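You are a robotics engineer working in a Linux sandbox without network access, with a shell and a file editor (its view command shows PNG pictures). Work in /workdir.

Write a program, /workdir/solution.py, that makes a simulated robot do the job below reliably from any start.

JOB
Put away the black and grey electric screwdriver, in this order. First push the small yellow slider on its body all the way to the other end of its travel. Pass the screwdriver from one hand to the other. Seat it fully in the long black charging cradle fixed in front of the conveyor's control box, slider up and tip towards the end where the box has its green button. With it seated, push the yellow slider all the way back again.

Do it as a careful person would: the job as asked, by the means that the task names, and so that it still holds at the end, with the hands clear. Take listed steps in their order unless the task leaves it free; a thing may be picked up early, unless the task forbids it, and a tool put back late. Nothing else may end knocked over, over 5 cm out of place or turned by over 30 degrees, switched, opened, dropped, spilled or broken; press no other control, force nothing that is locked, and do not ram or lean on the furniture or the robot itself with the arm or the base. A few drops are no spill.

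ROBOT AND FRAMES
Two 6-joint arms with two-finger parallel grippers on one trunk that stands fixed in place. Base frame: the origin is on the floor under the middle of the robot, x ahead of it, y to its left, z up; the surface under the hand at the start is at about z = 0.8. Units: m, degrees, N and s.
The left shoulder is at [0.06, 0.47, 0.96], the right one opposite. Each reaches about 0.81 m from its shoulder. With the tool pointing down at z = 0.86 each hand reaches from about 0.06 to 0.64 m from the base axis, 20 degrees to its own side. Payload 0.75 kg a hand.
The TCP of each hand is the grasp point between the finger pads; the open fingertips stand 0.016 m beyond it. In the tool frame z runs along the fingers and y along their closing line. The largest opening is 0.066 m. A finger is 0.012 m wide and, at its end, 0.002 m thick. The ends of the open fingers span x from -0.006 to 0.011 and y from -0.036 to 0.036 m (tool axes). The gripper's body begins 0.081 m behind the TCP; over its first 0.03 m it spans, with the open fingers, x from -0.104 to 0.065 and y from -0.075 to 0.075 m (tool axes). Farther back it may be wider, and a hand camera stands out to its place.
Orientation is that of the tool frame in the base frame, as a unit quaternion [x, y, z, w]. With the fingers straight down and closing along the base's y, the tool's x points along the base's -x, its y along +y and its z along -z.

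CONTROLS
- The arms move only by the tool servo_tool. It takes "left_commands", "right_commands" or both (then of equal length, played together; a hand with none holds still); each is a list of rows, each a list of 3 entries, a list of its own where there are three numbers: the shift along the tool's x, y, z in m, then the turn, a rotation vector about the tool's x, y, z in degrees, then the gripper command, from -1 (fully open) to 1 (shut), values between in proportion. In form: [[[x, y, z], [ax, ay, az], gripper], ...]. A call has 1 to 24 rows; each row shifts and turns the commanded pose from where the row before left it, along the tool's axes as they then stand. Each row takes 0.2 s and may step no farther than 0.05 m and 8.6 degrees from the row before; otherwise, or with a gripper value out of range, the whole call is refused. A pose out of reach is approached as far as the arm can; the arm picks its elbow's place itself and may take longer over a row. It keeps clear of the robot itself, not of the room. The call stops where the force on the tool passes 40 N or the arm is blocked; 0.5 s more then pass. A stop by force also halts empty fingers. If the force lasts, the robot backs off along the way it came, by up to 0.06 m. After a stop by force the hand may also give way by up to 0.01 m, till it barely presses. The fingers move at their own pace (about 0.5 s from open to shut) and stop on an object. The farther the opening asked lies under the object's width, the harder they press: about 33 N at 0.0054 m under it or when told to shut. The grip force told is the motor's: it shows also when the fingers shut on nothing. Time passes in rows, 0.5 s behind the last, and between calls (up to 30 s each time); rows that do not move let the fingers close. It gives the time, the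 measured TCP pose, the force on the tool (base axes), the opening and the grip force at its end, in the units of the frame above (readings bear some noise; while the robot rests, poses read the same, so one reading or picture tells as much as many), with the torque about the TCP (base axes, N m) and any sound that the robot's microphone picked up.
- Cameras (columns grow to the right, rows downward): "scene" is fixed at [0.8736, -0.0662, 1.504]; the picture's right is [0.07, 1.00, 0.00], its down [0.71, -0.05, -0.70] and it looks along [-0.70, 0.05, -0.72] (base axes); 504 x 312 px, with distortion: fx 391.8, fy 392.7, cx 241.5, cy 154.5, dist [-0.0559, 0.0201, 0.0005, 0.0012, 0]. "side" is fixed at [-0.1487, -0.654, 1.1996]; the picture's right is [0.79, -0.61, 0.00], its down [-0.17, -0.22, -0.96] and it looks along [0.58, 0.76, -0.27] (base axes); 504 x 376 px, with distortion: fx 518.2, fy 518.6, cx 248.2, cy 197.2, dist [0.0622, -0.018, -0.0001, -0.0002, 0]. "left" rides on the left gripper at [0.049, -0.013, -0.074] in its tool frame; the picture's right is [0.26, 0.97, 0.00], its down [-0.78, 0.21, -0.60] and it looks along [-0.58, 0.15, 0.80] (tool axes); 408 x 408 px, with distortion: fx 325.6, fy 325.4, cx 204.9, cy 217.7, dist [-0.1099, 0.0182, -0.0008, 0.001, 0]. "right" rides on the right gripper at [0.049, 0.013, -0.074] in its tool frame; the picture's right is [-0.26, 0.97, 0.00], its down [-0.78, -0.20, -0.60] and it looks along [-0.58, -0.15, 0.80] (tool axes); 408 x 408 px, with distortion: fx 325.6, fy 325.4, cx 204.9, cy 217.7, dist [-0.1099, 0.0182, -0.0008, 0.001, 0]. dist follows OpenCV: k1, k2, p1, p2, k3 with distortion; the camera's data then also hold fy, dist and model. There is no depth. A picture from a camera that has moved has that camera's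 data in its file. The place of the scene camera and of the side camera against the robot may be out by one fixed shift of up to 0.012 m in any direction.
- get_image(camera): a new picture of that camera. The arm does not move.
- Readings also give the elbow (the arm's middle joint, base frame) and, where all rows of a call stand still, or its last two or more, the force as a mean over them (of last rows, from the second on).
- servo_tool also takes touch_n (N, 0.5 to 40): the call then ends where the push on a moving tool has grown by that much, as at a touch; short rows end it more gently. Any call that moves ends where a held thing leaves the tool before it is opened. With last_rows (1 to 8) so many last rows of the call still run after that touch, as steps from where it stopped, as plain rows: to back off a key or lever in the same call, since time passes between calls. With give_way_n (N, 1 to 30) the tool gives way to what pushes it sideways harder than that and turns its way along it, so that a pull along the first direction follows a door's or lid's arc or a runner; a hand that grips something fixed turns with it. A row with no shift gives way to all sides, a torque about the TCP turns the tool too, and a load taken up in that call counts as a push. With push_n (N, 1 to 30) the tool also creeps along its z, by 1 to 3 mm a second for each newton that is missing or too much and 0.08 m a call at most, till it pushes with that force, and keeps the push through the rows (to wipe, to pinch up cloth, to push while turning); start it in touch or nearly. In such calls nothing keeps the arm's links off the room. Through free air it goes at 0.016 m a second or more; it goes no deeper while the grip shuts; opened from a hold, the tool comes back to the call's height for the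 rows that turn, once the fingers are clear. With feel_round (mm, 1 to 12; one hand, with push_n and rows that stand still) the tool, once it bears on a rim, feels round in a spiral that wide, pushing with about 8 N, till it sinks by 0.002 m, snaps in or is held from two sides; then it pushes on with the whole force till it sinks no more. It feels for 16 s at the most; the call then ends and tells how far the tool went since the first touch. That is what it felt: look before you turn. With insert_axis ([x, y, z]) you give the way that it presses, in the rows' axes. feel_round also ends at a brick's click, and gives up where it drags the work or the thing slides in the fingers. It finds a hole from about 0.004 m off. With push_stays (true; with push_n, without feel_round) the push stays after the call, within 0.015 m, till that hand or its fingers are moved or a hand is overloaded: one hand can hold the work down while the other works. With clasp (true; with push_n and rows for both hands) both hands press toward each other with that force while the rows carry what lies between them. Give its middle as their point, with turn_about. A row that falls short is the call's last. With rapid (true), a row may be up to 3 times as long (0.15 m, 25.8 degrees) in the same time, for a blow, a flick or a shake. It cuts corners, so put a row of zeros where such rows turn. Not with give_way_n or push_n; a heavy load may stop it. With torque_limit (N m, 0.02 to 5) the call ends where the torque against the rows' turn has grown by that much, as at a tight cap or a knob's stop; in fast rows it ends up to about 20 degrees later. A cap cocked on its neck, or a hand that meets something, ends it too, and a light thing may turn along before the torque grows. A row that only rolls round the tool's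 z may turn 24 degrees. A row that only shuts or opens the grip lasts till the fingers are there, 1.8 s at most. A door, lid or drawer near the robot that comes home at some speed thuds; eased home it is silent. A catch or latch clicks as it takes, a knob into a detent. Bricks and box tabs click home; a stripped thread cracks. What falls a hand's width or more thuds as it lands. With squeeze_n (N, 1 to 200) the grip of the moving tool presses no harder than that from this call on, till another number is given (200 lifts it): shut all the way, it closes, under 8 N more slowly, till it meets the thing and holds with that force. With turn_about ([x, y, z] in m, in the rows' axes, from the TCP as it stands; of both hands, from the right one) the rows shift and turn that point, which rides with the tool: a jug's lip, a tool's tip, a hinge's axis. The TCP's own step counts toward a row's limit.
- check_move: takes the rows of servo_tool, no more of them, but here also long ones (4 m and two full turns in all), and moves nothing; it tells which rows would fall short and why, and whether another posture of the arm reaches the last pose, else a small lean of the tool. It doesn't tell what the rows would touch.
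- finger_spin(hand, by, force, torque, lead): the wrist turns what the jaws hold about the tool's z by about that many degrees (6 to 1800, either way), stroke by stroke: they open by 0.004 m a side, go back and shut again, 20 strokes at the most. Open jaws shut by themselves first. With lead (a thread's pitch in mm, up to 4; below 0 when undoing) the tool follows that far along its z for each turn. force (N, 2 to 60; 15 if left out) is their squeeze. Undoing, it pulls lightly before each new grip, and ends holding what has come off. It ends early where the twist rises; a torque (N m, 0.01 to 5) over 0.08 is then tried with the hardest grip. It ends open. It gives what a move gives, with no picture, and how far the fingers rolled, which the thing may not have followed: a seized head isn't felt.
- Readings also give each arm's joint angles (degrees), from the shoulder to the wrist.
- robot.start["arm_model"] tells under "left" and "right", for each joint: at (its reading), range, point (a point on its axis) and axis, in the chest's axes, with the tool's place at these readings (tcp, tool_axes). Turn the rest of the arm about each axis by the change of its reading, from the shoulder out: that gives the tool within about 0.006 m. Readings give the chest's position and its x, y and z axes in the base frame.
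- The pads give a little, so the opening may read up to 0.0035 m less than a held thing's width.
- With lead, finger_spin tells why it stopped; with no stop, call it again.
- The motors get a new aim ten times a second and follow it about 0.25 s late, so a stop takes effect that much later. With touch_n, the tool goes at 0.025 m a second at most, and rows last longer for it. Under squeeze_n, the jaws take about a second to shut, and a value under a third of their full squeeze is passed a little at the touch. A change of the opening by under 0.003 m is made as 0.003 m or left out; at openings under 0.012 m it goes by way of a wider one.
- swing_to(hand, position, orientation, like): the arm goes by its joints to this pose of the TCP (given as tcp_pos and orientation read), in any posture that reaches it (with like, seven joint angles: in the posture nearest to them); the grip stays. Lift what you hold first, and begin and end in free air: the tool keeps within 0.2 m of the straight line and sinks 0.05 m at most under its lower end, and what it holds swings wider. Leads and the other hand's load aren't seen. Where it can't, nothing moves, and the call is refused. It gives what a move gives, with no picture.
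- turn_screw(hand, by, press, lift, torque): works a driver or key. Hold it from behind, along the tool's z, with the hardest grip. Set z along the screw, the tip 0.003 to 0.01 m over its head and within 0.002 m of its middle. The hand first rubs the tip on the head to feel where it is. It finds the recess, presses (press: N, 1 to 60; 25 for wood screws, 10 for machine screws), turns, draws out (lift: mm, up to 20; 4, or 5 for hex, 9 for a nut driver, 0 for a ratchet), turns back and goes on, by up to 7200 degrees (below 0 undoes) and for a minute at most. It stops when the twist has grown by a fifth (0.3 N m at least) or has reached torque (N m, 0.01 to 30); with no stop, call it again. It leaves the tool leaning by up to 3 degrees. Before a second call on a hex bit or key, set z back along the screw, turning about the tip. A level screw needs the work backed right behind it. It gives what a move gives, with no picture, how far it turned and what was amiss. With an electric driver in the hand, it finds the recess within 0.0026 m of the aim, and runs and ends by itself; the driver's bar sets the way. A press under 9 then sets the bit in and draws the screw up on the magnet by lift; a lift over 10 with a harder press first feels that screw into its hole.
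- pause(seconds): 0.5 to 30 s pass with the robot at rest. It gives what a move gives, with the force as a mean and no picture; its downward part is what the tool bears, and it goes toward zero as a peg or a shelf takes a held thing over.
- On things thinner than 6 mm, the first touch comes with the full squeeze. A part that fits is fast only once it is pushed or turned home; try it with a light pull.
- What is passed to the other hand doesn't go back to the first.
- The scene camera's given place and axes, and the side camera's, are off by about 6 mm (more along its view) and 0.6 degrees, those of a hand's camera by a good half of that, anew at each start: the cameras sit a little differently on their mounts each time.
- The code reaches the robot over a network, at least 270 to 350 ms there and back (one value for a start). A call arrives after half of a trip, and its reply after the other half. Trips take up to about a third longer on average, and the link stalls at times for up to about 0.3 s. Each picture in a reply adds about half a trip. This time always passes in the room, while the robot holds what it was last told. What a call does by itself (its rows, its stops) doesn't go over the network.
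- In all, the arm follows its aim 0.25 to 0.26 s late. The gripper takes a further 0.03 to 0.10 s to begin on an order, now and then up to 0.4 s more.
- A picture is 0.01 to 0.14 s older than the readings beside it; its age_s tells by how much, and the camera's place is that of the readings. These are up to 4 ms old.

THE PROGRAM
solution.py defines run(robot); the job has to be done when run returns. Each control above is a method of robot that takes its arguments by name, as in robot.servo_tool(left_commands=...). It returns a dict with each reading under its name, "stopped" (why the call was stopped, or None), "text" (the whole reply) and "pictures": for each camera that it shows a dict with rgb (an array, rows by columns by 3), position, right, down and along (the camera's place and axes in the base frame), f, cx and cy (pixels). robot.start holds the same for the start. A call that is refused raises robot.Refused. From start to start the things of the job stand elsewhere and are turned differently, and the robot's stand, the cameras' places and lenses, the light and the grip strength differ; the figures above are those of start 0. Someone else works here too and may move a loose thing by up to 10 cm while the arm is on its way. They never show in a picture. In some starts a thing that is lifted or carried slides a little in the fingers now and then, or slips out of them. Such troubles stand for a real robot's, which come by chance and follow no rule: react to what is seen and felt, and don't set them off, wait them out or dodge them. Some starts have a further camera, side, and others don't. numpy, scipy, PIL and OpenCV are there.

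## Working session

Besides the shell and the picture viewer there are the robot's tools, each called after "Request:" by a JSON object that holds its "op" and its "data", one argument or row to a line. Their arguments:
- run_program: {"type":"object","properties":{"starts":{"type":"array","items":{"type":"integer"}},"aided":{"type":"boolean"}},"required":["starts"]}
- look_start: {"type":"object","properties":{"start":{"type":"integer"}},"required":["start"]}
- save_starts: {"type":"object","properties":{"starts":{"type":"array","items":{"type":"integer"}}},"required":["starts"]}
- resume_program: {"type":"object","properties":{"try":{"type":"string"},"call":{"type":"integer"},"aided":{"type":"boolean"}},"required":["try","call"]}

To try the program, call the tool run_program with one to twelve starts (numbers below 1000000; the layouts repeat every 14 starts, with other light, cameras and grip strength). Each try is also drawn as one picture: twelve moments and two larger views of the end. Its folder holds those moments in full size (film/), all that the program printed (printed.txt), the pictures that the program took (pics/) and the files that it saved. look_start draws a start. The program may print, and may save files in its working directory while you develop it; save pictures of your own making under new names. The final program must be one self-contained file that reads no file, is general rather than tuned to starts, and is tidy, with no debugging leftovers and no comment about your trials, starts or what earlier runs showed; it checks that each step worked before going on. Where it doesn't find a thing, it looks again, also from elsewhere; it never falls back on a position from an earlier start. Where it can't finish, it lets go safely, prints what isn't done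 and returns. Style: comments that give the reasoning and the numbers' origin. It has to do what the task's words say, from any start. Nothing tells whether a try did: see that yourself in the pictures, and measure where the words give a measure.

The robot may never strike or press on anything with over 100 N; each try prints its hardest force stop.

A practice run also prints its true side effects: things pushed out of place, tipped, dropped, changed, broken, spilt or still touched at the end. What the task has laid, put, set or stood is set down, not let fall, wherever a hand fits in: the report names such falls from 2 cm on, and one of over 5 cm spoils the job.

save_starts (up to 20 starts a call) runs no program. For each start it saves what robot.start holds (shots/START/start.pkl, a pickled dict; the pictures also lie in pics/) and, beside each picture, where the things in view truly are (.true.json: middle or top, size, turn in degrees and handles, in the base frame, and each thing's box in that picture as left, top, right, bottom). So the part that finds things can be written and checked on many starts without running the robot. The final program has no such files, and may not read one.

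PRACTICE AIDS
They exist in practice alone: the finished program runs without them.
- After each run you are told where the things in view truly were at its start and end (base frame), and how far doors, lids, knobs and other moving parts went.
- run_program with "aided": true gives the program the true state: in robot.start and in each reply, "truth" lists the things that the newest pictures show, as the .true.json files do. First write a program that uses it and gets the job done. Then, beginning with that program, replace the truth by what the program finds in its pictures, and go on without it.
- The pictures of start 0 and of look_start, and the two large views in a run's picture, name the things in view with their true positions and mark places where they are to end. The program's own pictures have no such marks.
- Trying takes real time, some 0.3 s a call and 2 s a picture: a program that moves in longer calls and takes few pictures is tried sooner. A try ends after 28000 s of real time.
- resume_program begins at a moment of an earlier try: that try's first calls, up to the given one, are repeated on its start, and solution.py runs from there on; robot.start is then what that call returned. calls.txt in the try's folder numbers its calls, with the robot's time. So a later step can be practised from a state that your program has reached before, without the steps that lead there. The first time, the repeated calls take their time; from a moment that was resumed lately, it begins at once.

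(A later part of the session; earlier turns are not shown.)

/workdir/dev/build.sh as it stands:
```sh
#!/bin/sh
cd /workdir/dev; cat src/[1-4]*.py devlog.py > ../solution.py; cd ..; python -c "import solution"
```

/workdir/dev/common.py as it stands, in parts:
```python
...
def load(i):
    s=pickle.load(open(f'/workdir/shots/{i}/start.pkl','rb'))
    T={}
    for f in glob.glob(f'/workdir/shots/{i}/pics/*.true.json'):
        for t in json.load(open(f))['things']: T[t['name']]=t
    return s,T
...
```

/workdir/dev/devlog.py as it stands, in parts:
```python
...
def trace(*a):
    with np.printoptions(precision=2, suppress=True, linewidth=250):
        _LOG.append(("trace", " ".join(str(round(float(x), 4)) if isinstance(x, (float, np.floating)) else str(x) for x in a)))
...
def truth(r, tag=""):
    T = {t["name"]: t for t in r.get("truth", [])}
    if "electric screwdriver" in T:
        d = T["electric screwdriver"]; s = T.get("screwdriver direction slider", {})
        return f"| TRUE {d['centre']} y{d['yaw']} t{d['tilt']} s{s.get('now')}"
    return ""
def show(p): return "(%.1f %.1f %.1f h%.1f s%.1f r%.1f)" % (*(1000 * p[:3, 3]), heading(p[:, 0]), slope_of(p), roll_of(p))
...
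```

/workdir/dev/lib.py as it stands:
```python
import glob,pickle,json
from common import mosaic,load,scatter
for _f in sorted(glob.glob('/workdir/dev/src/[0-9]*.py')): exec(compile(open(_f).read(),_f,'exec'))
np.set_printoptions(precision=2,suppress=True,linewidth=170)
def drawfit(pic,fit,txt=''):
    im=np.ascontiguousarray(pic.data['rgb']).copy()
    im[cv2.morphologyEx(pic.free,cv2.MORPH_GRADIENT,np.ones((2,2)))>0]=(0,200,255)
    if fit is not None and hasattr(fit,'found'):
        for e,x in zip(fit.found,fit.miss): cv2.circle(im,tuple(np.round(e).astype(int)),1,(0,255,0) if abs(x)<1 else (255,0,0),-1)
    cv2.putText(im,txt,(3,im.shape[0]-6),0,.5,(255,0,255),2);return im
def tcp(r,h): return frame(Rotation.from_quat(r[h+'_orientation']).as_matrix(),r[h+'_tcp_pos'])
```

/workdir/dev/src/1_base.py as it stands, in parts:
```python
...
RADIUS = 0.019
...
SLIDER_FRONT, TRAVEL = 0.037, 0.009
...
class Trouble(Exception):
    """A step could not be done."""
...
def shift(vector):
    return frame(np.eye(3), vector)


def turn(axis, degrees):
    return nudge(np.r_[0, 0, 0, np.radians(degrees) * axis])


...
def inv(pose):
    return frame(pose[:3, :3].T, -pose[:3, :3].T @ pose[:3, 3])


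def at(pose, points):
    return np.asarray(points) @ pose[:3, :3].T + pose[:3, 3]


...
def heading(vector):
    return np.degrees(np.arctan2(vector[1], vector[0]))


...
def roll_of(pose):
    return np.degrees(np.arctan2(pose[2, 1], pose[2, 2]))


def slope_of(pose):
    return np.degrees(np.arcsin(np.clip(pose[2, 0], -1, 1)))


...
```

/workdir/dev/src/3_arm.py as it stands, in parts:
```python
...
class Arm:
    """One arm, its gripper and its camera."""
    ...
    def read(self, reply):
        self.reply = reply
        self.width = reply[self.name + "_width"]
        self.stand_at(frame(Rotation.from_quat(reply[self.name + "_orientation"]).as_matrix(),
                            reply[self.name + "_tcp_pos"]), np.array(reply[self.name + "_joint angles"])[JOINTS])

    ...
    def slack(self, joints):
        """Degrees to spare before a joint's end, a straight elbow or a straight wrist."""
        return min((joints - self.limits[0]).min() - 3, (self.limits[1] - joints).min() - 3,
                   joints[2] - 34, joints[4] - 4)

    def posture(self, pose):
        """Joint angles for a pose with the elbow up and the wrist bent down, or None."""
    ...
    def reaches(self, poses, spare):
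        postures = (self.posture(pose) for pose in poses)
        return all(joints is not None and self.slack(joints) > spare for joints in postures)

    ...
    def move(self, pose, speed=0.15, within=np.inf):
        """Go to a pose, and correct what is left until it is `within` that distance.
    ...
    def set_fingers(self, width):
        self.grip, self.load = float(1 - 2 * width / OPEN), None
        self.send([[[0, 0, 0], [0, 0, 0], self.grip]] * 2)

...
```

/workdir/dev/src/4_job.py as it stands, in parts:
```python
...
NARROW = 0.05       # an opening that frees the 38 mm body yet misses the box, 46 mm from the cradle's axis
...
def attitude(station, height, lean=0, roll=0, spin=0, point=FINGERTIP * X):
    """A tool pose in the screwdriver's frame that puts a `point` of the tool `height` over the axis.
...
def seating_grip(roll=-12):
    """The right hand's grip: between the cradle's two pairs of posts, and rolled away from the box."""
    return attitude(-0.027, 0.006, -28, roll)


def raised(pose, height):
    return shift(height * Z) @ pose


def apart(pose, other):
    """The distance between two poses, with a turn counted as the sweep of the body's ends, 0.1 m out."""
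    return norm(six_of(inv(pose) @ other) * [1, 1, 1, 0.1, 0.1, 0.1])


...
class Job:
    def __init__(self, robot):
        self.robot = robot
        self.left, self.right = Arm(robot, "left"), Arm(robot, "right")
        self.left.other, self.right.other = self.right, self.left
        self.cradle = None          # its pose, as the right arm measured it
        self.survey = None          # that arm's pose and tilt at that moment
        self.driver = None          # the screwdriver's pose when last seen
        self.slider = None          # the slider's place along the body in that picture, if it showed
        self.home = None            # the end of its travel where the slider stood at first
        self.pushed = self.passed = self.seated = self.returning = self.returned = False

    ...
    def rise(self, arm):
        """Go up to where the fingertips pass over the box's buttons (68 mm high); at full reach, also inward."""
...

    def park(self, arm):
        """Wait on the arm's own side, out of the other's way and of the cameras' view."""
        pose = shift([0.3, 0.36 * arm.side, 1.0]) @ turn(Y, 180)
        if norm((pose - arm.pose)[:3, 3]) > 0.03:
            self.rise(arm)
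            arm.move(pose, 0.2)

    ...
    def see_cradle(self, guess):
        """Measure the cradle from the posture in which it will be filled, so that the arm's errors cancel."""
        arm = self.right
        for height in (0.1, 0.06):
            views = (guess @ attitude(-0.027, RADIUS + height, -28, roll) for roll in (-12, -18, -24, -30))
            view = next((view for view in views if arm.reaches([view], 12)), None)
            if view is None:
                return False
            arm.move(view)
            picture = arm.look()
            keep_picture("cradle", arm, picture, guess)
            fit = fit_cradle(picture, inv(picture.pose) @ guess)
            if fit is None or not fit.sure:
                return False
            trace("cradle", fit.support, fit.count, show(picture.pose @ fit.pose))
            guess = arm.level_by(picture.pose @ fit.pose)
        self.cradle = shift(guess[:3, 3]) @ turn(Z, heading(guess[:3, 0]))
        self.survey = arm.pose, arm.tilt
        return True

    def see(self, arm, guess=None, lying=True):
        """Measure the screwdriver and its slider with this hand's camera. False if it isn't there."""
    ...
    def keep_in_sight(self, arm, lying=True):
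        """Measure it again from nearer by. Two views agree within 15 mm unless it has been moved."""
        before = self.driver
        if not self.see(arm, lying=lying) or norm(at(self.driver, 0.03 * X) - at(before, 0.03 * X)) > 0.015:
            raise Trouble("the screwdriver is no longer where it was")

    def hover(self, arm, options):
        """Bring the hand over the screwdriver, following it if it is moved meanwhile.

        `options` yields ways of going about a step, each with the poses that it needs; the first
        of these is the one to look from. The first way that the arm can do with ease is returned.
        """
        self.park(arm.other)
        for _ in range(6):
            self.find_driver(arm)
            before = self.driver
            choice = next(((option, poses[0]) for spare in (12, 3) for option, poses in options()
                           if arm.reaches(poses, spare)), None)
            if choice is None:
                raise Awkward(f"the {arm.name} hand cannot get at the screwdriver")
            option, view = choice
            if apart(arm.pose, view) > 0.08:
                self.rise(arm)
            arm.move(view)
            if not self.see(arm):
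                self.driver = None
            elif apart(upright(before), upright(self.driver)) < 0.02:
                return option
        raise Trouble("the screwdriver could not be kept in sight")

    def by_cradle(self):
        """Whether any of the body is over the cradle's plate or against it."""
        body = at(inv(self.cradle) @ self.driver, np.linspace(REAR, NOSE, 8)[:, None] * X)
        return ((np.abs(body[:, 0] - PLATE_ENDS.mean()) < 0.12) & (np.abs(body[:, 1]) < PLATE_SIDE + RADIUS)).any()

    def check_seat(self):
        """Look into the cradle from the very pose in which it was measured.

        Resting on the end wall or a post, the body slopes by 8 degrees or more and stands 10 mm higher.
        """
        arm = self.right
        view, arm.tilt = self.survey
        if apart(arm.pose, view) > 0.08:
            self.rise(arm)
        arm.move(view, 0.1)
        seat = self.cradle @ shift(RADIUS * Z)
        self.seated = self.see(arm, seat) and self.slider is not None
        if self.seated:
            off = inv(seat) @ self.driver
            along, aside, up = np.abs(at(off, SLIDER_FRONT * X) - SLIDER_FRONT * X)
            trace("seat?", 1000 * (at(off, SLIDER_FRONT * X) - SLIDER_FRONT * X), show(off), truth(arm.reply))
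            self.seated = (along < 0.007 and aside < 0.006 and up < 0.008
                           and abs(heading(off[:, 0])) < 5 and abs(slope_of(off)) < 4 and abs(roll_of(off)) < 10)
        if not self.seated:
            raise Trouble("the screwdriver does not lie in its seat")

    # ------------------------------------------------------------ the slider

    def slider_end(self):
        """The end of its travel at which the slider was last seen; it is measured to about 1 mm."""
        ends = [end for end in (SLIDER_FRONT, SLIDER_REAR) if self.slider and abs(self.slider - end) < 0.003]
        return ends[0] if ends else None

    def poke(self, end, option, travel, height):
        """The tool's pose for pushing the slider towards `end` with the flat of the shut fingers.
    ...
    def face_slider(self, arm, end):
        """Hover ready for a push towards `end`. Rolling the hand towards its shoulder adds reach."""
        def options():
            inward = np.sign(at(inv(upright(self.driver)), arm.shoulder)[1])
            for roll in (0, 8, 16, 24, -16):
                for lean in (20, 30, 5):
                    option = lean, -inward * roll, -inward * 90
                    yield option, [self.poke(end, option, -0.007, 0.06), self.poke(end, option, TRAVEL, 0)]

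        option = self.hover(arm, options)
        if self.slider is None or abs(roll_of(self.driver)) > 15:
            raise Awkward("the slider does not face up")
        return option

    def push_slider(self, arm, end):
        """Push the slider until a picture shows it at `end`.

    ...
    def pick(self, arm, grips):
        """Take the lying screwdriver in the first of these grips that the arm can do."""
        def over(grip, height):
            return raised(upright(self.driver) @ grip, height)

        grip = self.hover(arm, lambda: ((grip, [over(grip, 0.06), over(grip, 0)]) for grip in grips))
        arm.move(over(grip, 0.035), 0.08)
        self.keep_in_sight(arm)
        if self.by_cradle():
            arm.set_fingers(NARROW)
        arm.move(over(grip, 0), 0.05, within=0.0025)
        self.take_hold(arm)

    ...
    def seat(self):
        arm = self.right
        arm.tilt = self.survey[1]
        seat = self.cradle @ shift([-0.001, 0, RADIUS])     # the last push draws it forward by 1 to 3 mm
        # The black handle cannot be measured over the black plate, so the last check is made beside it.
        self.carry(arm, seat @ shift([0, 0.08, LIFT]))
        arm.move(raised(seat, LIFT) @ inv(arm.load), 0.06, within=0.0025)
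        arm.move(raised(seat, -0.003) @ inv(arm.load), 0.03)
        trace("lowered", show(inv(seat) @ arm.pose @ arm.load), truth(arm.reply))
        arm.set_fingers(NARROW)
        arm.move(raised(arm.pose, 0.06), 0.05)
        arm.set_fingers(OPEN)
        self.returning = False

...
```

View /workdir/view/a.png

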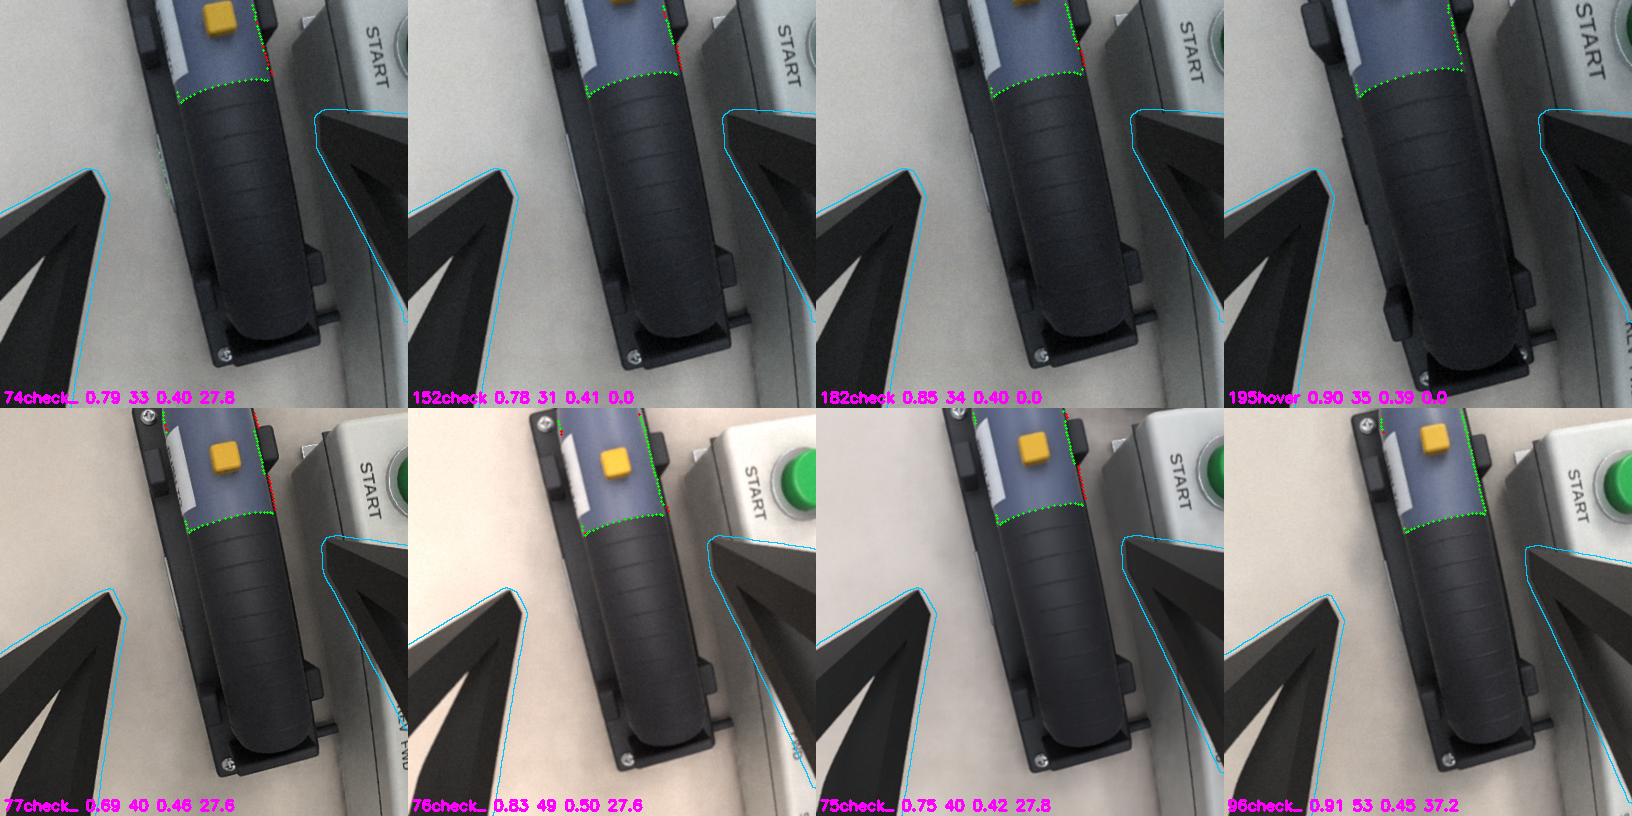

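```bash
cd /workdir/dev && python - <<'EOF'
p='src/4_job.py';s=open(p).read()
a=s.index('    def check_seat');b=s.index('    # ------------------------------------------------------------ the slider')
s=s[:a]+'''    def check_seat(self):
        """Look into the cradle much as it was measured, so that the arm's errors cancel; failing that, from the side.

        Resting on the end wall or on a post, the body is at least 10 mm out of place.
        """
        arm = self.right
        roll, arm.tilt = self.survey
        seat = self.cradle @ shift(RADIUS * Z)
        self.go_over(arm, seat @ housing_view(roll))
        if not self.see(arm, seat) or self.slider is None:
            self.driver = seat
            self.face_slider(arm, self.home)
        off = inv(seat) @ self.driver
        along, aside, up = np.abs(at(off, SLIDER_FRONT * X) - SLIDER_FRONT * X)
        trace("seat?", 1000 * (at(off, SLIDER_FRONT * X) - SLIDER_FRONT * X), show(off), truth(arm.reply))
        self.seated = (along < 0.007 and aside < 0.007 and up < 0.009
                       and abs(heading(off[:, 0])) < 6 and abs(slope_of(off)) < 6 and abs(roll_of(off)) < 10)
        if not self.seated:
            raise Trouble("the screwdriver does not lie in its seat")

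'''+s[b:]
s=s.replace('''        arm = self.right
        roll, arm.tilt = self.survey
''','''        arm, self.seated = self.right, False
        roll, arm.tilt = self.survey
''')
s=s.replace('''            views = (guess @ attitude(-0.027, RADIUS + height, -28, roll) for roll in (-12, -18, -24, -30))
            view = next((view for view in views if arm.reaches([view], 12)), None)
            if view is None:
                return False
            arm.move(view)
''','''            views = {roll: guess @ attitude(-0.027, RADIUS + height, -28, roll) for roll in (-12, -18, -24, -30)}
            roll = next((roll for roll, view in views.items() if arm.reaches([view], 12)), None)
            if roll is None:
                return False
            arm.move(views[roll])
''').replace("self.survey = arm.pose, arm.tilt","self.survey = roll, arm.tilt").replace("# that arm's pose and tilt at that moment","# that hand's roll and learnt tilt at that moment")
s=s.replace('''            if apart(arm.pose, view) > 0.08:
                self.rise(arm)
            arm.move(view)
''','''            self.go_over(arm, view)
''')
s=s.replace('''    def park(self, arm):''','''    def go_over(self, arm, pose):
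        if apart(arm.pose, pose) > 0.08:
            self.rise(arm)
        arm.move(pose)

    def park(self, arm):''')
s=s.replace('''def raised(pose, height):''','''def housing_view(roll):
    """Like the seating grip, but above and ahead: over the black cradle only the grey housing can be measured."""
    return attitude(0.003, 0.06, -33, roll)


def raised(pose, height):''')
s=s.replace('''        grip = self.hover(arm, lambda: ((grip, [over(grip, 0.06), over(grip, 0)]) for grip in grips))
        arm.move(over(grip, 0.035), 0.08)
        self.keep_in_sight(arm)
        if self.by_cradle():
            arm.set_fingers(NARROW)
''','''        def options():
            for grip in grips:
                if self.by_cradle() and arm is self.right:
                    yield grip, [over(housing_view(self.survey[0]), 0), over(grip, 0.035), over(grip, 0)]
                yield grip, [over(grip, 0.06), over(grip, 0)]

        grip = self.hover(arm, options)
        if self.by_cradle():
            arm.set_fingers(NARROW)
            arm.move(over(grip, 0.035), 0.08, within=0.003)
        else:
            arm.move(over(grip, 0.035), 0.08)
            self.keep_in_sight(arm)
''')
open(p,'w').write(s)
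EOF
./build.sh; cat > t7.py <<'EOF'
from lib import *
class R: pass
for run in ('010_start6','010_start11','010_start12','010_start5'):
    r=R();r.start=pickle.load(open(f'../runs/{run}/log.pkl','rb'))[0]
    a=Arm(r,'right');print(a.shoulder)
c=shift([.567,-.05,.831])@turn(Z,90)
for roll in (-12,-18,-24):
  print(roll,[round(a.slack(j),1) if (j:=a.posture(c@p)) is not None else None for p in (attitude(-.027,.06,-28,roll),housing_view(roll),seating_grip(roll),raised(seating_grip(roll),.027),raised(seating_grip(roll),.06))])
print([np.round(pickle.load(open(f'../shots/{s}/start.pkl','rb'))['chest position'],3).tolist() for s in range(20)])
EOF
python t7.py
```

```text
[ 0.06 -0.47  0.91]
[ 0.06 -0.47  0.91]
[ 0.06 -0.47  0.91]
[ 0.06 -0.47  0.91]
-12 [np.float64(22.1), np.float64(19.0), np.float64(16.0), np.float64(18.0), np.float64(19.2)]
-18 [np.float64(26.2), np.float64(23.2), np.float64(19.1), np.float64(21.4), np.float64(23.6)]
-24 [np.float64(29.3), np.float64(26.3), np.float64(21.5), np.float64(23.9), np.float64(26.5)]
[[0.0, 0.0, 0.96], [0.0, 0.0, 0.96], [0.0, -0.0, 0.96], [0.0, 0.0, 0.96], [0.0, 0.0, 0.96], [0.0, -0.0, 0.96], [-0.0, 0.0, 0.96], [-0.0, -0.0, 0.96], [0.0, -0.0, 0.96], [-0.0, -0.0, 0.96], [-0.0, -0.0, 0.96], [-0.0, -0.0, 0.96], [-0.0, 0.0, 0.96], [0.0, 0.0, 0.96], [-0.0, -0.0, 0.96], [-0.0, -0.0, 0.96], [-0.0, -0.0, 0.96], [-0.0, 0.0, 0.96], [0.0, -0.0, 0.96], [-0.0, 0.0, 0.96]]
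```

```bash
cd /workdir/dev && python - <<'EOF'
p='src/4_job.py';s=open(p).read()
s=s.replace('''def housing_view(roll):
    """Like the seating grip, but above and ahead: over the black cradle only the grey housing can be measured."""
    return attitude(0.003, 0.06, -33, roll)
''','''def housing_view():
    """Like the seating grip, but above and ahead: over the black cradle only the grey housing can be measured."""
    return attitude(0.003, 0.06, -33, -12)
''').replace("housing_view(self.survey[0])","housing_view()").replace("housing_view(roll)","housing_view()")
s=s.replace("self.survey = None          # that hand's roll and learnt tilt at that moment","self.cradle_tilt = None     # that hand's tilt as it was learnt there")
s=s.replace("self.survey = roll, arm.tilt","self.cradle_tilt = arm.tilt").replace("roll, arm.tilt = self.survey","arm.tilt = self.cradle_tilt").replace("arm.tilt = self.survey[1]","arm.tilt = self.cradle_tilt")
s=s.replace('''            views = {roll: guess @ attitude(-0.027, RADIUS + height, -28, roll) for roll in (-12, -18, -24, -30)}
            roll = next((roll for roll, view in views.items() if arm.reaches([view], 12)), None)
            if roll is None:
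                return False
            arm.move(views[roll])
''','''            views = (guess @ attitude(-0.027, RADIUS + height, -28, roll) for roll in (-12, -18, -24, -30))
            view = next((view for view in views if arm.reaches([view], 12)), None)
            if view is None:
                return False
            arm.move(view)
''')
assert 'survey' not in s
open(p,'w').write(s)
EOF
./build.sh
```

```text
(no output)
```

Request:
{"op": "run_program", "data": {
  "starts": [5,14,15,16,17,18,19,20],
  "aided": true
}}

```text
start 5: the program ran to its end; ended at 177 s after 96 calls; force stops 0; side effects: none; picture: runs/011_start5/film.png
truly, at the start (base frame, m): screwdriver direction slider middle [0.306, -0.078, 0.841], slid to 0.0 (shut 0.0, open 0.009); electric screwdriver middle [0.317, -0.114, 0.819], turned -72.0 degrees; charging cradle top [0.567, -0.15, 0.812], turned -90.0 degrees; screwdriver bit middle [0.279, 0.005, 0.819], turned to -0.0 degrees (shut 0.0, open 360.0); screwdriver chuck middle [0.287, -0.019, 0.819], slid to -0.0 (shut 0.0, open 0.003); pan head screw middle [0.54, 0.005, 0.807], turned 9.0 degrees; steel screw dish middle [0.542, -0.015, 0.809], turned -90.0 degrees; pan head screw middle [0.553, -0.007, 0.807], turned -68.0 degrees; pan head screw middle [0.552, -0.019, 0.807], turned 142.0 degrees; belt direction switch middle [0.638, -0.247, 0.87], turned to 45.0 degrees (shut -45.0, open 45.0); belt speed dial middle [0.638, -0.302, 0.87], turned to 0.0 degrees (shut -135.0, open 135.0); red stop button middle [0.638, -0.195, 0.866], slid to -0.0 (shut 0.0, open 0.004); green start button middle [0.638, -0.148, 0.866], slid to -0.0 (shut 0.0, open 0.004); emergency stop button middle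 [0.665, -0.363, 0.884], slid to 0.0 (shut 0.0, open 0.006); main switch middle [0.692, -0.29, 0.87], turned to 90.0 degrees (shut 0.0, open 90.0)
truly, at the end (base frame, m): screwdriver direction slider middle [0.568, -0.11, 0.853], slid to 0.0 (shut 0.0, open 0.009); electric screwdriver middle [0.568, -0.147, 0.831], turned -90.0 degrees; charging cradle top [0.567, -0.15, 0.812], turned -90.0 degrees; belt speed dial middle [0.638, -0.302, 0.87], turned to 0.0 degrees (shut -135.0, open 135.0); belt direction switch middle [0.638, -0.247, 0.87], turned to 45.0 degrees (shut -45.0, open 45.0); emergency stop button middle [0.665, -0.363, 0.884], slid to 0.0 (shut 0.0, open 0.006); red stop button middle [0.638, -0.195, 0.866], slid to -0.0 (shut 0.0, open 0.004); lid middle [0.678, -0.51, 0.943], turned -90.0 degrees; contact block slider middle [0.586, -0.61, 0.845], slid to 0.045 (shut 0.0, open 0.045); main switch middle [0.692, -0.29, 0.87], turned to 90.0 degrees (shut 0.0, open 90.0); green start button middle [0.638, -0.148, 0.866], slid to -0.0 (shut 0.0, open 0.004); yellow code scanner middle [0.585, 0.61, 0.813], turned -90.0 degrees; scan button middle [0.585, 0.622, 0.826], slid to -0.0 (shut 0.0, open 0.002); detergent bottle middle [0.678, -0.51, 0.874], turned -90.0 degrees; screwdriver chuck middle [0.568, -0.048, 0.831], slid to -0.0 (shut 0.0, open 0.003)
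truly, parts that move: screwdriver direction slider slides from 0 (shut) to 9 (open) mm: 0 at the start, 0 to 9 on the way, 0 at the end; screwdriver bit turns from 0 (shut) to 360 (open) degrees: -0 at the start, -0 to -0 on the way, -0 at the end; screwdriver chuck slides from 0 (shut) to 3 (open) mm: -0 at the start, -0 to -0 on the way, -0 at the end; belt direction switch turns from -45 (shut) to 45 (open) degrees: 45 at the start, 45 to 45 on the way, 45 at the end; belt speed dial turns from -135 (shut) to 135 (open) degrees: 0 at the start, 0 to 0 on the way, 0 at the end; red stop button slides from 0 (shut) to 4 (open) mm: -0 at the start, -0 to -0 on the way, -0 at the end; green start button slides from 0 (shut) to 4 (open) mm: -0 at the start, -0 to -0 on the way, -0 at the end; emergency stop button slides from 0 (shut) to 6 (open) mm: 0 at the start, 0 to 0 on the way, 0 at the end
Done.

start 14: the program ran to its end; ended at 183 s after 101 calls; force stops 0; side effects: none; picture: runs/011_start14/film.png
truly, at the start (base frame, m): screwdriver direction slider middle [0.316, 0.063, 0.841], slid to 0.0 (shut 0.0, open 0.009); electric screwdriver middle [0.353, 0.069, 0.819], turned 10.0 degrees; charging cradle top [0.517, -0.15, 0.812], turned -90.0 degrees; red stop button middle [0.588, -0.195, 0.866], slid to -0.0 (shut 0.0, open 0.004); green start button middle [0.588, -0.148, 0.866], slid to -0.0 (shut 0.0, open 0.004); belt direction switch middle [0.588, -0.247, 0.87], turned to 45.0 degrees (shut -45.0, open 45.0); belt speed dial middle [0.588, -0.302, 0.87], turned to 0.0 degrees (shut -135.0, open 135.0); main switch middle [0.642, -0.29, 0.87], turned to 90.0 degrees (shut 0.0, open 90.0); emergency stop button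 middle [0.615, -0.363, 0.884], slid to 0.0 (shut 0.0, open 0.006); steel screw dish middle [0.605, 0.136, 0.809], turned -90.0 degrees; lid middle [0.628, -0.51, 0.943], turned -90.0 degrees; detergent bottle middle [0.628, -0.51, 0.874], turned -90.0 degrees
truly, at the end (base frame, m): screwdriver direction slider middle [0.518, -0.112, 0.853], slid to 0.0 (shut 0.0, open 0.009); electric screwdriver middle [0.518, -0.149, 0.831], turned -90.0 degrees; charging cradle top [0.517, -0.15, 0.812], turned -90.0 degrees; belt speed dial middle [0.588, -0.302, 0.87], turned to 0.0 degrees (shut -135.0, open 135.0); emergency stop button middle [0.615, -0.363, 0.884], slid to 0.0 (shut 0.0, open 0.006); belt direction switch middle [0.588, -0.247, 0.87], turned to 45.0 degrees (shut -45.0, open 45.0); red stop button middle [0.588, -0.195, 0.866], slid to -0.0 (shut 0.0, open 0.004); lid middle [0.628, -0.51, 0.943], turned -90.0 degrees; main switch middle [0.642, -0.29, 0.87], turned to 90.0 degrees (shut 0.0, open 90.0); contact block slider middle [0.536, -0.61, 0.845], slid to 0.045 (shut 0.0, open 0.045); green start button middle [0.588, -0.148, 0.866], slid to -0.0 (shut 0.0, open 0.004); detergent bottle middle [0.628, -0.51, 0.874], turned -90.0 degrees; yellow code scanner middle [0.535, 0.61, 0.813], turned -90.0 degrees; screwdriver chuck middle [0.518, -0.05, 0.831], slid to -0.0 (shut 0.0, open 0.003); steel screw dish middle [0.605, 0.136, 0.809], turned -90.0 degrees; black test lead middle [0.539, -0.694, 0.866]
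truly, parts that move: screwdriver direction slider slides from 0 (shut) to 9 (open) mm: 0 at the start, 0 to 9 on the way, 0 at the end; red stop button slides from 0 (shut) to 4 (open) mm: -0 at the start, -0 to -0 on the way, -0 at the end; green start button slides from 0 (shut) to 4 (open) mm: -0 at the start, -0 to -0 on the way, -0 at the end; belt direction switch turns from -45 (shut) to 45 (open) degrees: 45 at the start, 45 to 45 on the way, 45 at the end; belt speed dial turns from -135 (shut) to 135 (open) degrees: 0 at the start, 0 to 0 on the way, 0 at the end; main switch turns from 0 (shut) to 90 (open) degrees: 90 at the start, 90 to 90 on the way, 90 at the end; emergency stop button slides from 0 (shut) to 6 (open) mm: 0 at the start, 0 to 0 on the way, 0 at the end; second radio aux key slides from 0 (shut) to 1 (open) mm: -0 at the start, -0 to -0 on the way, -0 at the end
Done.

start 15: the program ran to its end; ended at 167 s after 92 calls; force stops 0; side effects: none; picture: runs/011_start15/film.png
truly, at the start (base frame, m): screwdriver direction slider middle [0.407, 0.184, 0.841], slid to 0.0 (shut 0.0, open 0.009); electric screwdriver middle [0.423, 0.151, 0.819], turned -65.0 degrees; charging cradle top [0.517, -0.1, 0.812], turned -90.0 degrees; green start button middle [0.588, -0.098, 0.866], slid to -0.0 (shut 0.0, open 0.004); red stop button middle [0.588, -0.145, 0.866], slid to -0.0 (shut 0.0, open 0.004); belt direction switch middle [0.588, -0.197, 0.87], turned to 45.0 degrees (shut -45.0, open 45.0); screwdriver chuck middle [0.381, 0.241, 0.819], slid to -0.0 (shut 0.0, open 0.003); screwdriver bit middle [0.371, 0.264, 0.819], turned to 0.0 degrees (shut 0.0, open 360.0); belt speed dial middle [0.588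, -0.252, 0.87], turned to 0.0 degrees (shut -135.0, open 135.0); steel screw dish middle [0.605, 0.101, 0.809], turned -90.0 degrees; main switch middle [0.642, -0.24, 0.87], turned to 90.0 degrees (shut 0.0, open 90.0); emergency stop button middle [0.615, -0.313, 0.884], slid to 0.0 (shut 0.0, open 0.006)
truly, at the end (base frame, m): screwdriver direction slider middle [0.517, -0.063, 0.853], slid to 0.0 (shut 0.0, open 0.009); electric screwdriver middle [0.517, -0.1, 0.831], turned -90.0 degrees; charging cradle top [0.517, -0.1, 0.812], turned -90.0 degrees; belt speed dial middle [0.588, -0.252, 0.87], turned to 0.0 degrees (shut -135.0, open 135.0); emergency stop button middle [0.615, -0.313, 0.884], slid to 0.0 (shut 0.0, open 0.006); contact block slider middle [0.536, -0.56, 0.845], slid to 0.045 (shut 0.0, open 0.045); lid middle [0.628, -0.46, 0.943], turned -90.0 degrees; belt direction switch middle [0.588, -0.197, 0.87], turned to 45.0 degrees (shut -45.0, open 45.0); detergent bottle middle [0.628, -0.46, 0.874], turned -90.0 degrees; red stop button middle [0.588, -0.145, 0.866], slid to -0.0 (shut 0.0, open 0.004); main switch middle [0.642, -0.24, 0.87], turned to 90.0 degrees (shut 0.0, open 90.0); black test lead middle [0.539, -0.644, 0.866]; green start button middle [0.588, -0.098, 0.866], slid to -0.0 (shut 0.0, open 0.004); yellow code scanner middle [0.535, 0.66, 0.813], turned -90.0 degrees; screwdriver bit middle [0.517, 0.024, 0.831], turned to 0.0 degrees (shut 0.0, open 360.0); sponge tub middle [0.626, -0.59, 0.82], turned -90.0 degrees
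truly, parts that move: screwdriver direction slider slides from 0 (shut) to 9 (open) mm: 0 at the start, 0 to 9 on the way, 0 at the end; green start button slides from 0 (shut) to 4 (open) mm: -0 at the start, -0 to -0 on the way, -0 at the end; red stop button slides from 0 (shut) to 4 (open) mm: -0 at the start, -0 to -0 on the way, -0 at the end; belt direction switch turns from -45 (shut) to 45 (open) degrees: 45 at the start, 45 to 45 on the way, 45 at the end; screwdriver chuck slides from 0 (shut) to 3 (open) mm: -0 at the start, -0 to -0 on the way, -0 at the end; screwdriver bit turns from 0 (shut) to 360 (open) degrees: 0 at the start, 0 to 0 on the way, 0 at the end; belt speed dial turns from -135 (shut) to 135 (open) degrees: 0 at the start, 0 to 0 on the way, 0 at the end; main switch turns from 0 (shut) to 90 (open) degrees: 90 at the start, 90 to 90 on the way, 90 at the end
Done.

start 16: the program ran to its end; ended at 685 s after 378 calls; force stops 1, the hardest at 40 N; side effects: none; picture: runs/011_start16/film.png
truly, at the start (base frame, m): screwdriver direction slider middle [0.351, 0.341, 0.841], slid to 0.0 (shut 0.0, open 0.009); electric screwdriver middle [0.362, 0.305, 0.819], turned -73.0 degrees; charging cradle top [0.517, -0.1, 0.812], turned -90.0 degrees; screwdriver chuck middle [0.334, 0.4, 0.819], slid to -0.0 (shut 0.0, open 0.003); screwdriver bit middle [0.327, 0.425, 0.819], turned to -0.0 degrees (shut 0.0, open 360.0); green start button middle [0.588, -0.098, 0.866], slid to -0.0 (shut 0.0, open 0.004); red stop button middle [0.588, -0.145, 0.866], slid to -0.0 (shut 0.0, open 0.004); pan head screw middle [0.591, 0.18, 0.807], turned 137.0 degrees; pan head screw middle [0.595, 0.192, 0.807],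 turned -62.0 degrees; belt direction switch middle [0.588, -0.197, 0.87], turned to 45.0 degrees (shut -45.0, open 45.0); steel screw dish middle [0.605, 0.184, 0.809], turned -90.0 degrees; pan head screw middle [0.605, 0.191, 0.807], turned 155.0 degrees; pan head screw middle [0.615, 0.18, 0.807], turned 142.0 degrees; pan head screw middle [0.603, 0.204, 0.807], turned 9.0 degrees; pan head screw middle [0.616, 0.192, 0.807], turned -68.0 degrees; belt speed dial middle [0.588, -0.252, 0.87], turned to 0.0 degrees (shut -135.0, open 135.0)
truly, at the end (base frame, m): screwdriver direction slider middle [0.357, 0.03, 0.841], slid to 0.0 (shut 0.0, open 0.009); electric screwdriver middle [0.359, -0.007, 0.819], turned -87.0 degrees; charging cradle top [0.517, -0.1, 0.812], turned -90.0 degrees; screwdriver bit middle [0.353, 0.118, 0.819], turned to -0.0 degrees (shut 0.0, open 360.0); screwdriver chuck middle [0.354, 0.092, 0.819], slid to -0.0 (shut 0.0, open 0.003); belt speed dial middle [0.588, -0.252, 0.87], turned to 0.0 degrees (shut -135.0, open 135.0); emergency stop button middle [0.615, -0.313, 0.884], slid to 0.0 (shut 0.0, open 0.006); contact block slider middle [0.536, -0.56, 0.845], slid to 0.045 (shut 0.0, open 0.045); lid middle [0.628, -0.46, 0.943], turned -90.0 degrees; belt direction switch middle [0.588, -0.197, 0.87], turned to 45.0 degrees (shut -45.0, open 45.0); detergent bottle middle [0.628, -0.46, 0.874], turned -90.0 degrees; red stop button middle [0.588, -0.145, 0.866], slid to -0.0 (shut 0.0, open 0.004); main switch middle [0.642, -0.24, 0.87], turned to 90.0 degrees (shut 0.0, open 90.0); pan head screw middle [0.595, 0.192, 0.807], turned -62.0 degrees; pan head screw middle [0.603, 0.204, 0.807], turned 9.0 degrees; black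 test lead middle [0.539, -0.644, 0.866]
truly, parts that move: screwdriver direction slider slides from 0 (shut) to 9 (open) mm: 0 at the start, 0 to 9 on the way, 0 at the end; screwdriver chuck slides from 0 (shut) to 3 (open) mm: -0 at the start, -0 to -0 on the way, -0 at the end; screwdriver bit turns from 0 (shut) to 360 (open) degrees: -0 at the start, -0 to -0 on the way, -0 at the end; green start button slides from 0 (shut) to 4 (open) mm: -0 at the start, -0 to -0 on the way, -0 at the end; red stop button slides from 0 (shut) to 4 (open) mm: -0 at the start, -0 to -0 on the way, -0 at the end; belt direction switch turns from -45 (shut) to 45 (open) degrees: 45 at the start, 45 to 45 on the way, 45 at the end; belt speed dial turns from -135 (shut) to 135 (open) degrees: 0 at the start, 0 to 0 on the way, 0 at the end; scan button slides from 0 (shut) to 2 (open) mm: -0 at the start, -0 to -0 on the way, -0 at the end
Starting over from where things are: the screwdriver does not lie in its seat
Laying the screwdriver out anew: the right hand cannot get at the screwdriver
Starting over from where things are: the screwdriver does not lie in its seat
Starting over from where things are: stopped in row 4 (right hand): the held thing left the tool; the commanded pose is now the measured one
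Starting over from where things are: stopped in row 6 (right hand): the held thing left the tool; the commanded pose is now the measured one
Laying the screwdriver out anew: the slider does not face up
Laying the screwdriver out anew: the right hand cannot get at the screwdriver
Starting over from where things are: the screwdriver does not lie in its seat
Starting over from where things are: stopped in row 8 (right hand): the force on the tool passed its limit at 40 N (the readings are from after the stop); the commanded pose is now the measured one
Laying the screwdriver out anew: the right hand cannot get at the screwdriver
Not done: push the slider back

start 17: the program ran to its end; ended at 165 s after 94 calls; force stops 0; side effects: none; picture: runs/011_start17/film.png
truly, at the start (base frame, m): screwdriver direction slider middle [0.326, 0.14, 0.841], slid to 0.0 (shut 0.0, open 0.009); electric screwdriver middle [0.354, 0.117, 0.819], turned -39.0 degrees; charging cradle top [0.517, -0.1, 0.812], turned -90.0 degrees; screwdriver chuck middle [0.277, 0.179, 0.819], slid to -0.0 (shut 0.0, open 0.003); screwdriver bit middle [0.257, 0.195, 0.819], turned to 0.0 degrees (shut 0.0, open 360.0); green start button middle [0.588, -0.098, 0.866], slid to -0.0 (shut 0.0, open 0.004); red stop button middle [0.588, -0.145, 0.866], slid to -0.0 (shut 0.0, open 0.004); belt direction switch middle [0.588, -0.197, 0.87], turned to 45.0 degrees (shut -45.0, open 45.0); belt speed dial middle [0.588, -0.252, 0.87], turned to 0.0 degrees (shut -135.0, open 135.0); steel screw dish middle [0.605, 0.193, 0.809], turned -90.0 degrees; main switch middle [0.642, -0.24, 0.87], turned to 90.0 degrees (shut 0.0, open 90.0)
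truly, at the end (base frame, m): screwdriver direction slider middle [0.518, -0.059, 0.853], slid to 0.0001 (shut 0.0, open 0.009); electric screwdriver middle [0.518, -0.096, 0.831], turned -90.0 degrees; charging cradle top [0.517, -0.1, 0.812], turned -90.0 degrees; belt speed dial middle [0.588, -0.252, 0.87], turned to 0.0 degrees (shut -135.0, open 135.0); emergency stop button middle [0.615, -0.313, 0.884], slid to 0.0 (shut 0.0, open 0.006); contact block slider middle [0.536, -0.56, 0.845], slid to 0.045 (shut 0.0, open 0.045); lid middle [0.628, -0.46, 0.943], turned -90.0 degrees; belt direction switch middle [0.588, -0.197, 0.87], turned to 45.0 degrees (shut -45.0, open 45.0); detergent bottle middle [0.628, -0.46, 0.874], turned -90.0 degrees; red stop button middle [0.588, -0.145, 0.866], slid to -0.0 (shut 0.0, open 0.004); main switch middle [0.642, -0.24, 0.87], turned to 90.0 degrees (shut 0.0, open 90.0); black test lead middle [0.539, -0.644, 0.866]; steel screw dish middle [0.605, 0.193, 0.809], turned -90.0 degrees; green start button middle [0.588, -0.098, 0.866], slid to -0.0 (shut 0.0, open 0.004); screwdriver bit middle [0.519, 0.028, 0.831], turned to -0.0 degrees (shut 0.0, open 360.0); test supply switch middle [0.48, -0.745, 0.884], turned to -45.0 degrees (shut -45.0, open 45.0)
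truly, parts that move: screwdriver direction slider slides from 0 (shut) to 9 (open) mm: 0 at the start, 0 to 9 on the way, 0.1 at the end; screwdriver chuck slides from 0 (shut) to 3 (open) mm: -0 at the start, -0 to -0 on the way, -0 at the end; screwdriver bit turns from 0 (shut) to 360 (open) degrees: 0 at the start, 0 to 0 on the way, -0 at the end; green start button slides from 0 (shut) to 4 (open) mm: -0 at the start, -0 to -0 on the way, -0 at the end; red stop button slides from 0 (shut) to 4 (open) mm: -0 at the start, -0 to -0 on the way, -0 at the end; belt direction switch turns from -45 (shut) to 45 (open) degrees: 45 at the start, 45 to 45 on the way, 45 at the end; belt speed dial turns from -135 (shut) to 135 (open) degrees: 0 at the start, 0 to 0 on the way, 0 at the end; main switch turns from 0 (shut) to 90 (open) degrees: 90 at the start, 90 to 90 on the way, 90 at the end
Done.

start 18: the program ran to its end; ended at 182 s after 102 calls; force stops 0; side effects: none; picture: runs/011_start18/film.png
truly, at the start (base frame, m): screwdriver direction slider middle [0.319, -0.068, 0.841], slid to 0.0 (shut 0.0, open 0.009); electric screwdriver middle [0.356, -0.068, 0.819], turned 0.0 degrees; charging cradle top [0.517, -0.15, 0.812], turned -90.0 degrees; screwdriver chuck middle [0.257, -0.069, 0.819], slid to -0.0 (shut 0.0, open 0.003); screwdriver bit middle [0.231, -0.069, 0.819], turned to -0.0 degrees (shut 0.0, open 360.0); belt direction switch middle [0.588, -0.247, 0.87], turned to 45.0 degrees (shut -45.0, open 45.0); red stop button middle [0.588, -0.195, 0.866], slid to -0.0 (shut 0.0, open 0.004); green start button middle [0.588, -0.148, 0.866], slid to -0.0 (shut 0.0, open 0.004); belt speed dial middle [0.588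, -0.302, 0.87], turned to 0.0 degrees (shut -135.0, open 135.0); emergency stop button middle [0.615, -0.363, 0.884], slid to 0.0 (shut 0.0, open 0.006); main switch middle [0.642, -0.29, 0.87], turned to 90.0 degrees (shut 0.0, open 90.0); steel screw dish middle [0.637, -0.015, 0.809], turned -90.0 degrees; detergent bottle middle [0.628, -0.51, 0.874], turned -90.0 degrees
truly, at the end (base frame, m): screwdriver direction slider middle [0.518, -0.111, 0.853], slid to 0.0 (shut 0.0, open 0.009); electric screwdriver middle [0.518, -0.148, 0.831], turned -90.0 degrees; charging cradle top [0.517, -0.15, 0.812], turned -90.0 degrees; belt speed dial middle [0.588, -0.302, 0.87], turned to 0.0 degrees (shut -135.0, open 135.0); belt direction switch middle [0.588, -0.247, 0.87], turned to 45.0 degrees (shut -45.0, open 45.0); emergency stop button middle [0.615, -0.363, 0.884], slid to 0.0 (shut 0.0, open 0.006); red stop button middle [0.588, -0.195, 0.866], slid to -0.0 (shut 0.0, open 0.004); lid middle [0.628, -0.51, 0.943], turned -90.0 degrees; main switch middle [0.642, -0.29, 0.87], turned to 90.0 degrees (shut 0.0, open 90.0); green start button middle [0.588, -0.148, 0.866], slid to -0.0 (shut 0.0, open 0.004); contact block slider middle [0.536, -0.61, 0.845], slid to 0.045 (shut 0.0, open 0.045); detergent bottle middle [0.628, -0.51, 0.874], turned -90.0 degrees; yellow code scanner middle [0.535, 0.61, 0.813], turned -90.0 degrees; scan button middle [0.535, 0.622, 0.826], slid to -0.0 (shut 0.0, open 0.002); screwdriver chuck middle [0.518, -0.049, 0.831], slid to -0.0 (shut 0.0, open 0.003); screwdriver bit middle [0.518, -0.023, 0.831], turned to -0.0 degrees (shut 0.0, open 360.0)
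truly, parts that move: screwdriver direction slider slides from 0 (shut) to 9 (open) mm: 0 at the start, 0 to 9 on the way, 0 at the end; screwdriver chuck slides from 0 (shut) to 3 (open) mm: -0 at the start, -0 to -0 on the way, -0 at the end; screwdriver bit turns from 0 (shut) to 360 (open) degrees: -0 at the start, -0 to -0 on the way, -0 at the end; belt direction switch turns from -45 (shut) to 45 (open) degrees: 45 at the start, 45 to 45 on the way, 45 at the end; red stop button slides from 0 (shut) to 4 (open) mm: -0 at the start, -0 to -0 on the way, -0 at the end; green start button slides from 0 (shut) to 4 (open) mm: -0 at the start, -0 to -0 on the way, -0 at the end; belt speed dial turns from -135 (shut) to 135 (open) degrees: 0 at the start, 0 to 0 on the way, 0 at the end; emergency stop button slides from 0 (shut) to 6 (open) mm: 0 at the start, 0 to 0 on the way, 0 at the end
Done.

start 19: the program ran to its end; ended at 170 s after 94 calls; force stops 0; side effects: none; picture: runs/011_start19/film.png
truly, at the start (base frame, m): screwdriver direction slider middle [0.306, -0.078, 0.841], slid to 0.0 (shut 0.0, open 0.009); electric screwdriver middle [0.317, -0.114, 0.819], turned -72.0 degrees; charging cradle top [0.567, -0.15, 0.812], turned -90.0 degrees; screwdriver bit middle [0.279, 0.005, 0.819], turned to -0.0 degrees (shut 0.0, open 360.0); screwdriver chuck middle [0.287, -0.019, 0.819], slid to -0.0 (shut 0.0, open 0.003); pan head screw middle [0.528, -0.019, 0.807], turned 137.0 degrees; pan head screw middle [0.531, -0.007, 0.807], turned -62.0 degrees; pan head screw middle [0.54, 0.006, 0.807], turned 9.0 degrees; pan head screw middle [0.542, -0.008, 0.807], turned 155.0 degrees; pan head screw middle [0.539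, -0.021, 0.807], turned 19.0 degrees; steel screw dish middle [0.542, -0.015, 0.809], turned -90.0 degrees; pan head screw middle [0.553, -0.007, 0.807], turned -68.0 degrees; pan head screw middle [0.556, 0.003, 0.807], turned 61.0 degrees; pan head screw middle [0.552, -0.019, 0.807], turned 142.0 degrees; pan head screw middle [0.557, -0.029, 0.807], turned 168.0 degrees; pan head screw middle [0.563, -0.02, 0.807], turned 111.0 degrees
truly, at the end (base frame, m): screwdriver direction slider middle [0.566, -0.113, 0.853], slid to 0.0 (shut 0.0, open 0.009); electric screwdriver middle [0.566, -0.15, 0.831], turned -90.0 degrees; charging cradle top [0.567, -0.15, 0.812], turned -90.0 degrees; belt speed dial middle [0.638, -0.302, 0.87], turned to 0.0 degrees (shut -135.0, open 135.0); belt direction switch middle [0.638, -0.247, 0.87], turned to 45.0 degrees (shut -45.0, open 45.0); emergency stop button middle [0.665, -0.363, 0.884], slid to 0.0 (shut 0.0, open 0.006); red stop button middle [0.638, -0.195, 0.866], slid to -0.0 (shut 0.0, open 0.004); contact block slider middle [0.586, -0.61, 0.845], slid to 0.045 (shut 0.0, open 0.045); main switch middle [0.692, -0.29, 0.87], turned to 90.0 degrees (shut 0.0, open 90.0); green start button middle [0.638, -0.148, 0.866], slid to -0.0 (shut 0.0, open 0.004); detergent bottle middle [0.678, -0.51, 0.874], turned -90.0 degrees; yellow code scanner middle [0.585, 0.61, 0.813], turned -90.0 degrees; scan button middle [0.585, 0.622, 0.826], slid to -0.0 (shut 0.0, open 0.002); screwdriver chuck middle [0.566, -0.051, 0.831], slid to -0.0 (shut 0.0, open 0.003)
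truly, parts that move: screwdriver direction slider slides from 0 (shut) to 9 (open) mm: 0 at the start, 0 to 9 on the way, 0 at the end; screwdriver bit turns from 0 (shut) to 360 (open) degrees: -0 at the start, -0 to -0 on the way, 0 at the end; screwdriver chuck slides from 0 (shut) to 3 (open) mm: -0 at the start, -0 to -0 on the way, -0 at the end; belt speed dial turns from -135 (shut) to 135 (open) degrees: 0 at the start, 0 to 0 on the way, 0 at the end; emergency stop button slides from 0 (shut) to 6 (open) mm: 0 at the start, 0 to 0 on the way, 0 at the end; belt direction switch turns from -45 (shut) to 45 (open) degrees: 45 at the start, 45 to 45 on the way, 45 at the end; red stop button slides from 0 (shut) to 4 (open) mm: -0 at the start, -0 to -0 on the way, -0 at the end; main switch turns from 0 (shut) to 90 (open) degrees: 90 at the start, 90 to 90 on the way, 90 at the end
Done.

start 20: the program ran to its end; ended at 220 s after 126 calls; force stops 1, the hardest at 40 N; side effects: none; picture: runs/011_start20/film.png
truly, at the start (base frame, m): screwdriver direction slider middle [0.369, -0.006, 0.841], slid to 0.0 (shut 0.0, open 0.009); electric screwdriver middle [0.359, -0.042, 0.819], turned -106.0 degrees; charging cradle top [0.567, -0.05, 0.812], turned -90.0 degrees; screwdriver bit middle [0.394, 0.078, 0.819], turned to 0.0 degrees (shut 0.0, open 360.0); screwdriver chuck middle [0.387, 0.053, 0.819], slid to -0.0 (shut 0.0, open 0.003); steel screw dish middle [0.584, 0.085, 0.809], turned -90.0 degrees; belt speed dial middle [0.638, -0.202, 0.87], turned to 0.0 degrees (shut -135.0, open 135.0); belt direction switch middle [0.638, -0.147, 0.87], turned to 45.0 degrees (shut -45.0, open 45.0); emergency stop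 button middle [0.665, -0.263, 0.884], slid to 0.0 (shut 0.0, open 0.006); red stop button middle [0.638, -0.095, 0.866], slid to -0.0 (shut 0.0, open 0.004); green start button middle [0.638, -0.048, 0.866], slid to -0.0 (shut 0.0, open 0.004); main switch middle [0.692, -0.19, 0.87], turned to 90.0 degrees (shut 0.0, open 90.0); lid middle [0.678, -0.41, 0.943], turned -90.0 degrees; detergent bottle middle [0.678, -0.41, 0.874], turned -90.0 degrees; contact block slider middle [0.586, -0.51, 0.845], slid to 0.045 (shut 0.0, open 0.045)
truly, at the end (base frame, m): screwdriver direction slider middle [0.568, -0.012, 0.853], slid to 0.0 (shut 0.0, open 0.009); electric screwdriver middle [0.568, -0.049, 0.831], turned -90.0 degrees; charging cradle top [0.567, -0.05, 0.812], turned -90.0 degrees; contact block slider middle [0.586, -0.51, 0.845], slid to 0.045 (shut 0.0, open 0.045); lid middle [0.678, -0.41, 0.943], turned -90.0 degrees; black test lead middle [0.589, -0.594, 0.866]; emergency stop button middle [0.665, -0.263, 0.884], slid to 0.0 (shut 0.0, open 0.006); belt speed dial middle [0.638, -0.202, 0.87], turned to 0.0 degrees (shut -135.0, open 135.0); detergent bottle middle [0.678, -0.41, 0.874], turned -90.0 degrees; test supply switch middle [0.53, -0.695, 0.884], turned to -45.0 degrees (shut -45.0, open 45.0); belt direction switch middle [0.638, -0.147, 0.87], turned to 45.0 degrees (shut -45.0, open 45.0); screwdriver bit middle [0.568, 0.076, 0.831], turned to 0.0 degrees (shut 0.0, open 360.0); steel screw dish middle [0.584, 0.085, 0.809], turned -90.0 degrees; screwdriver chuck middle [0.568, 0.05, 0.831], slid to -0.0 (shut 0.0, open 0.003); main switch middle [0.692, -0.19, 0.87], turned to 90.0 degrees (shut 0.0, open 90.0)
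truly, parts that move: screwdriver direction slider slides from 0 (shut) to 9 (open) mm: 0 at the start, 0 to 9 on the way, 0 at the end; screwdriver bit turns from 0 (shut) to 360 (open) degrees: 0 at the start, 0 to 0 on the way, 0 at the end; screwdriver chuck slides from 0 (shut) to 3 (open) mm: -0 at the start, -0 to -0 on the way, -0 at the end; belt speed dial turns from -135 (shut) to 135 (open) degrees: 0 at the start, 0 to 0 on the way, 0 at the end; belt direction switch turns from -45 (shut) to 45 (open) degrees: 45 at the start, 45 to 45 on the way, 45 at the end; emergency stop button slides from 0 (shut) to 6 (open) mm: 0 at the start, 0 to 0 on the way, 0 at the end; red stop button slides from 0 (shut) to 4 (open) mm: -0 at the start, -0 to -0 on the way, -0 at the end; green start button slides from 0 (shut) to 4 (open) mm: -0 at the start, -0 to -0 on the way, -0 at the end
Starting over from where things are: stopped in row 8 (right hand): the force on the tool passed its limit at 40 N (the readings are from after the stop); the commanded pose is now the measured one
Done.
```

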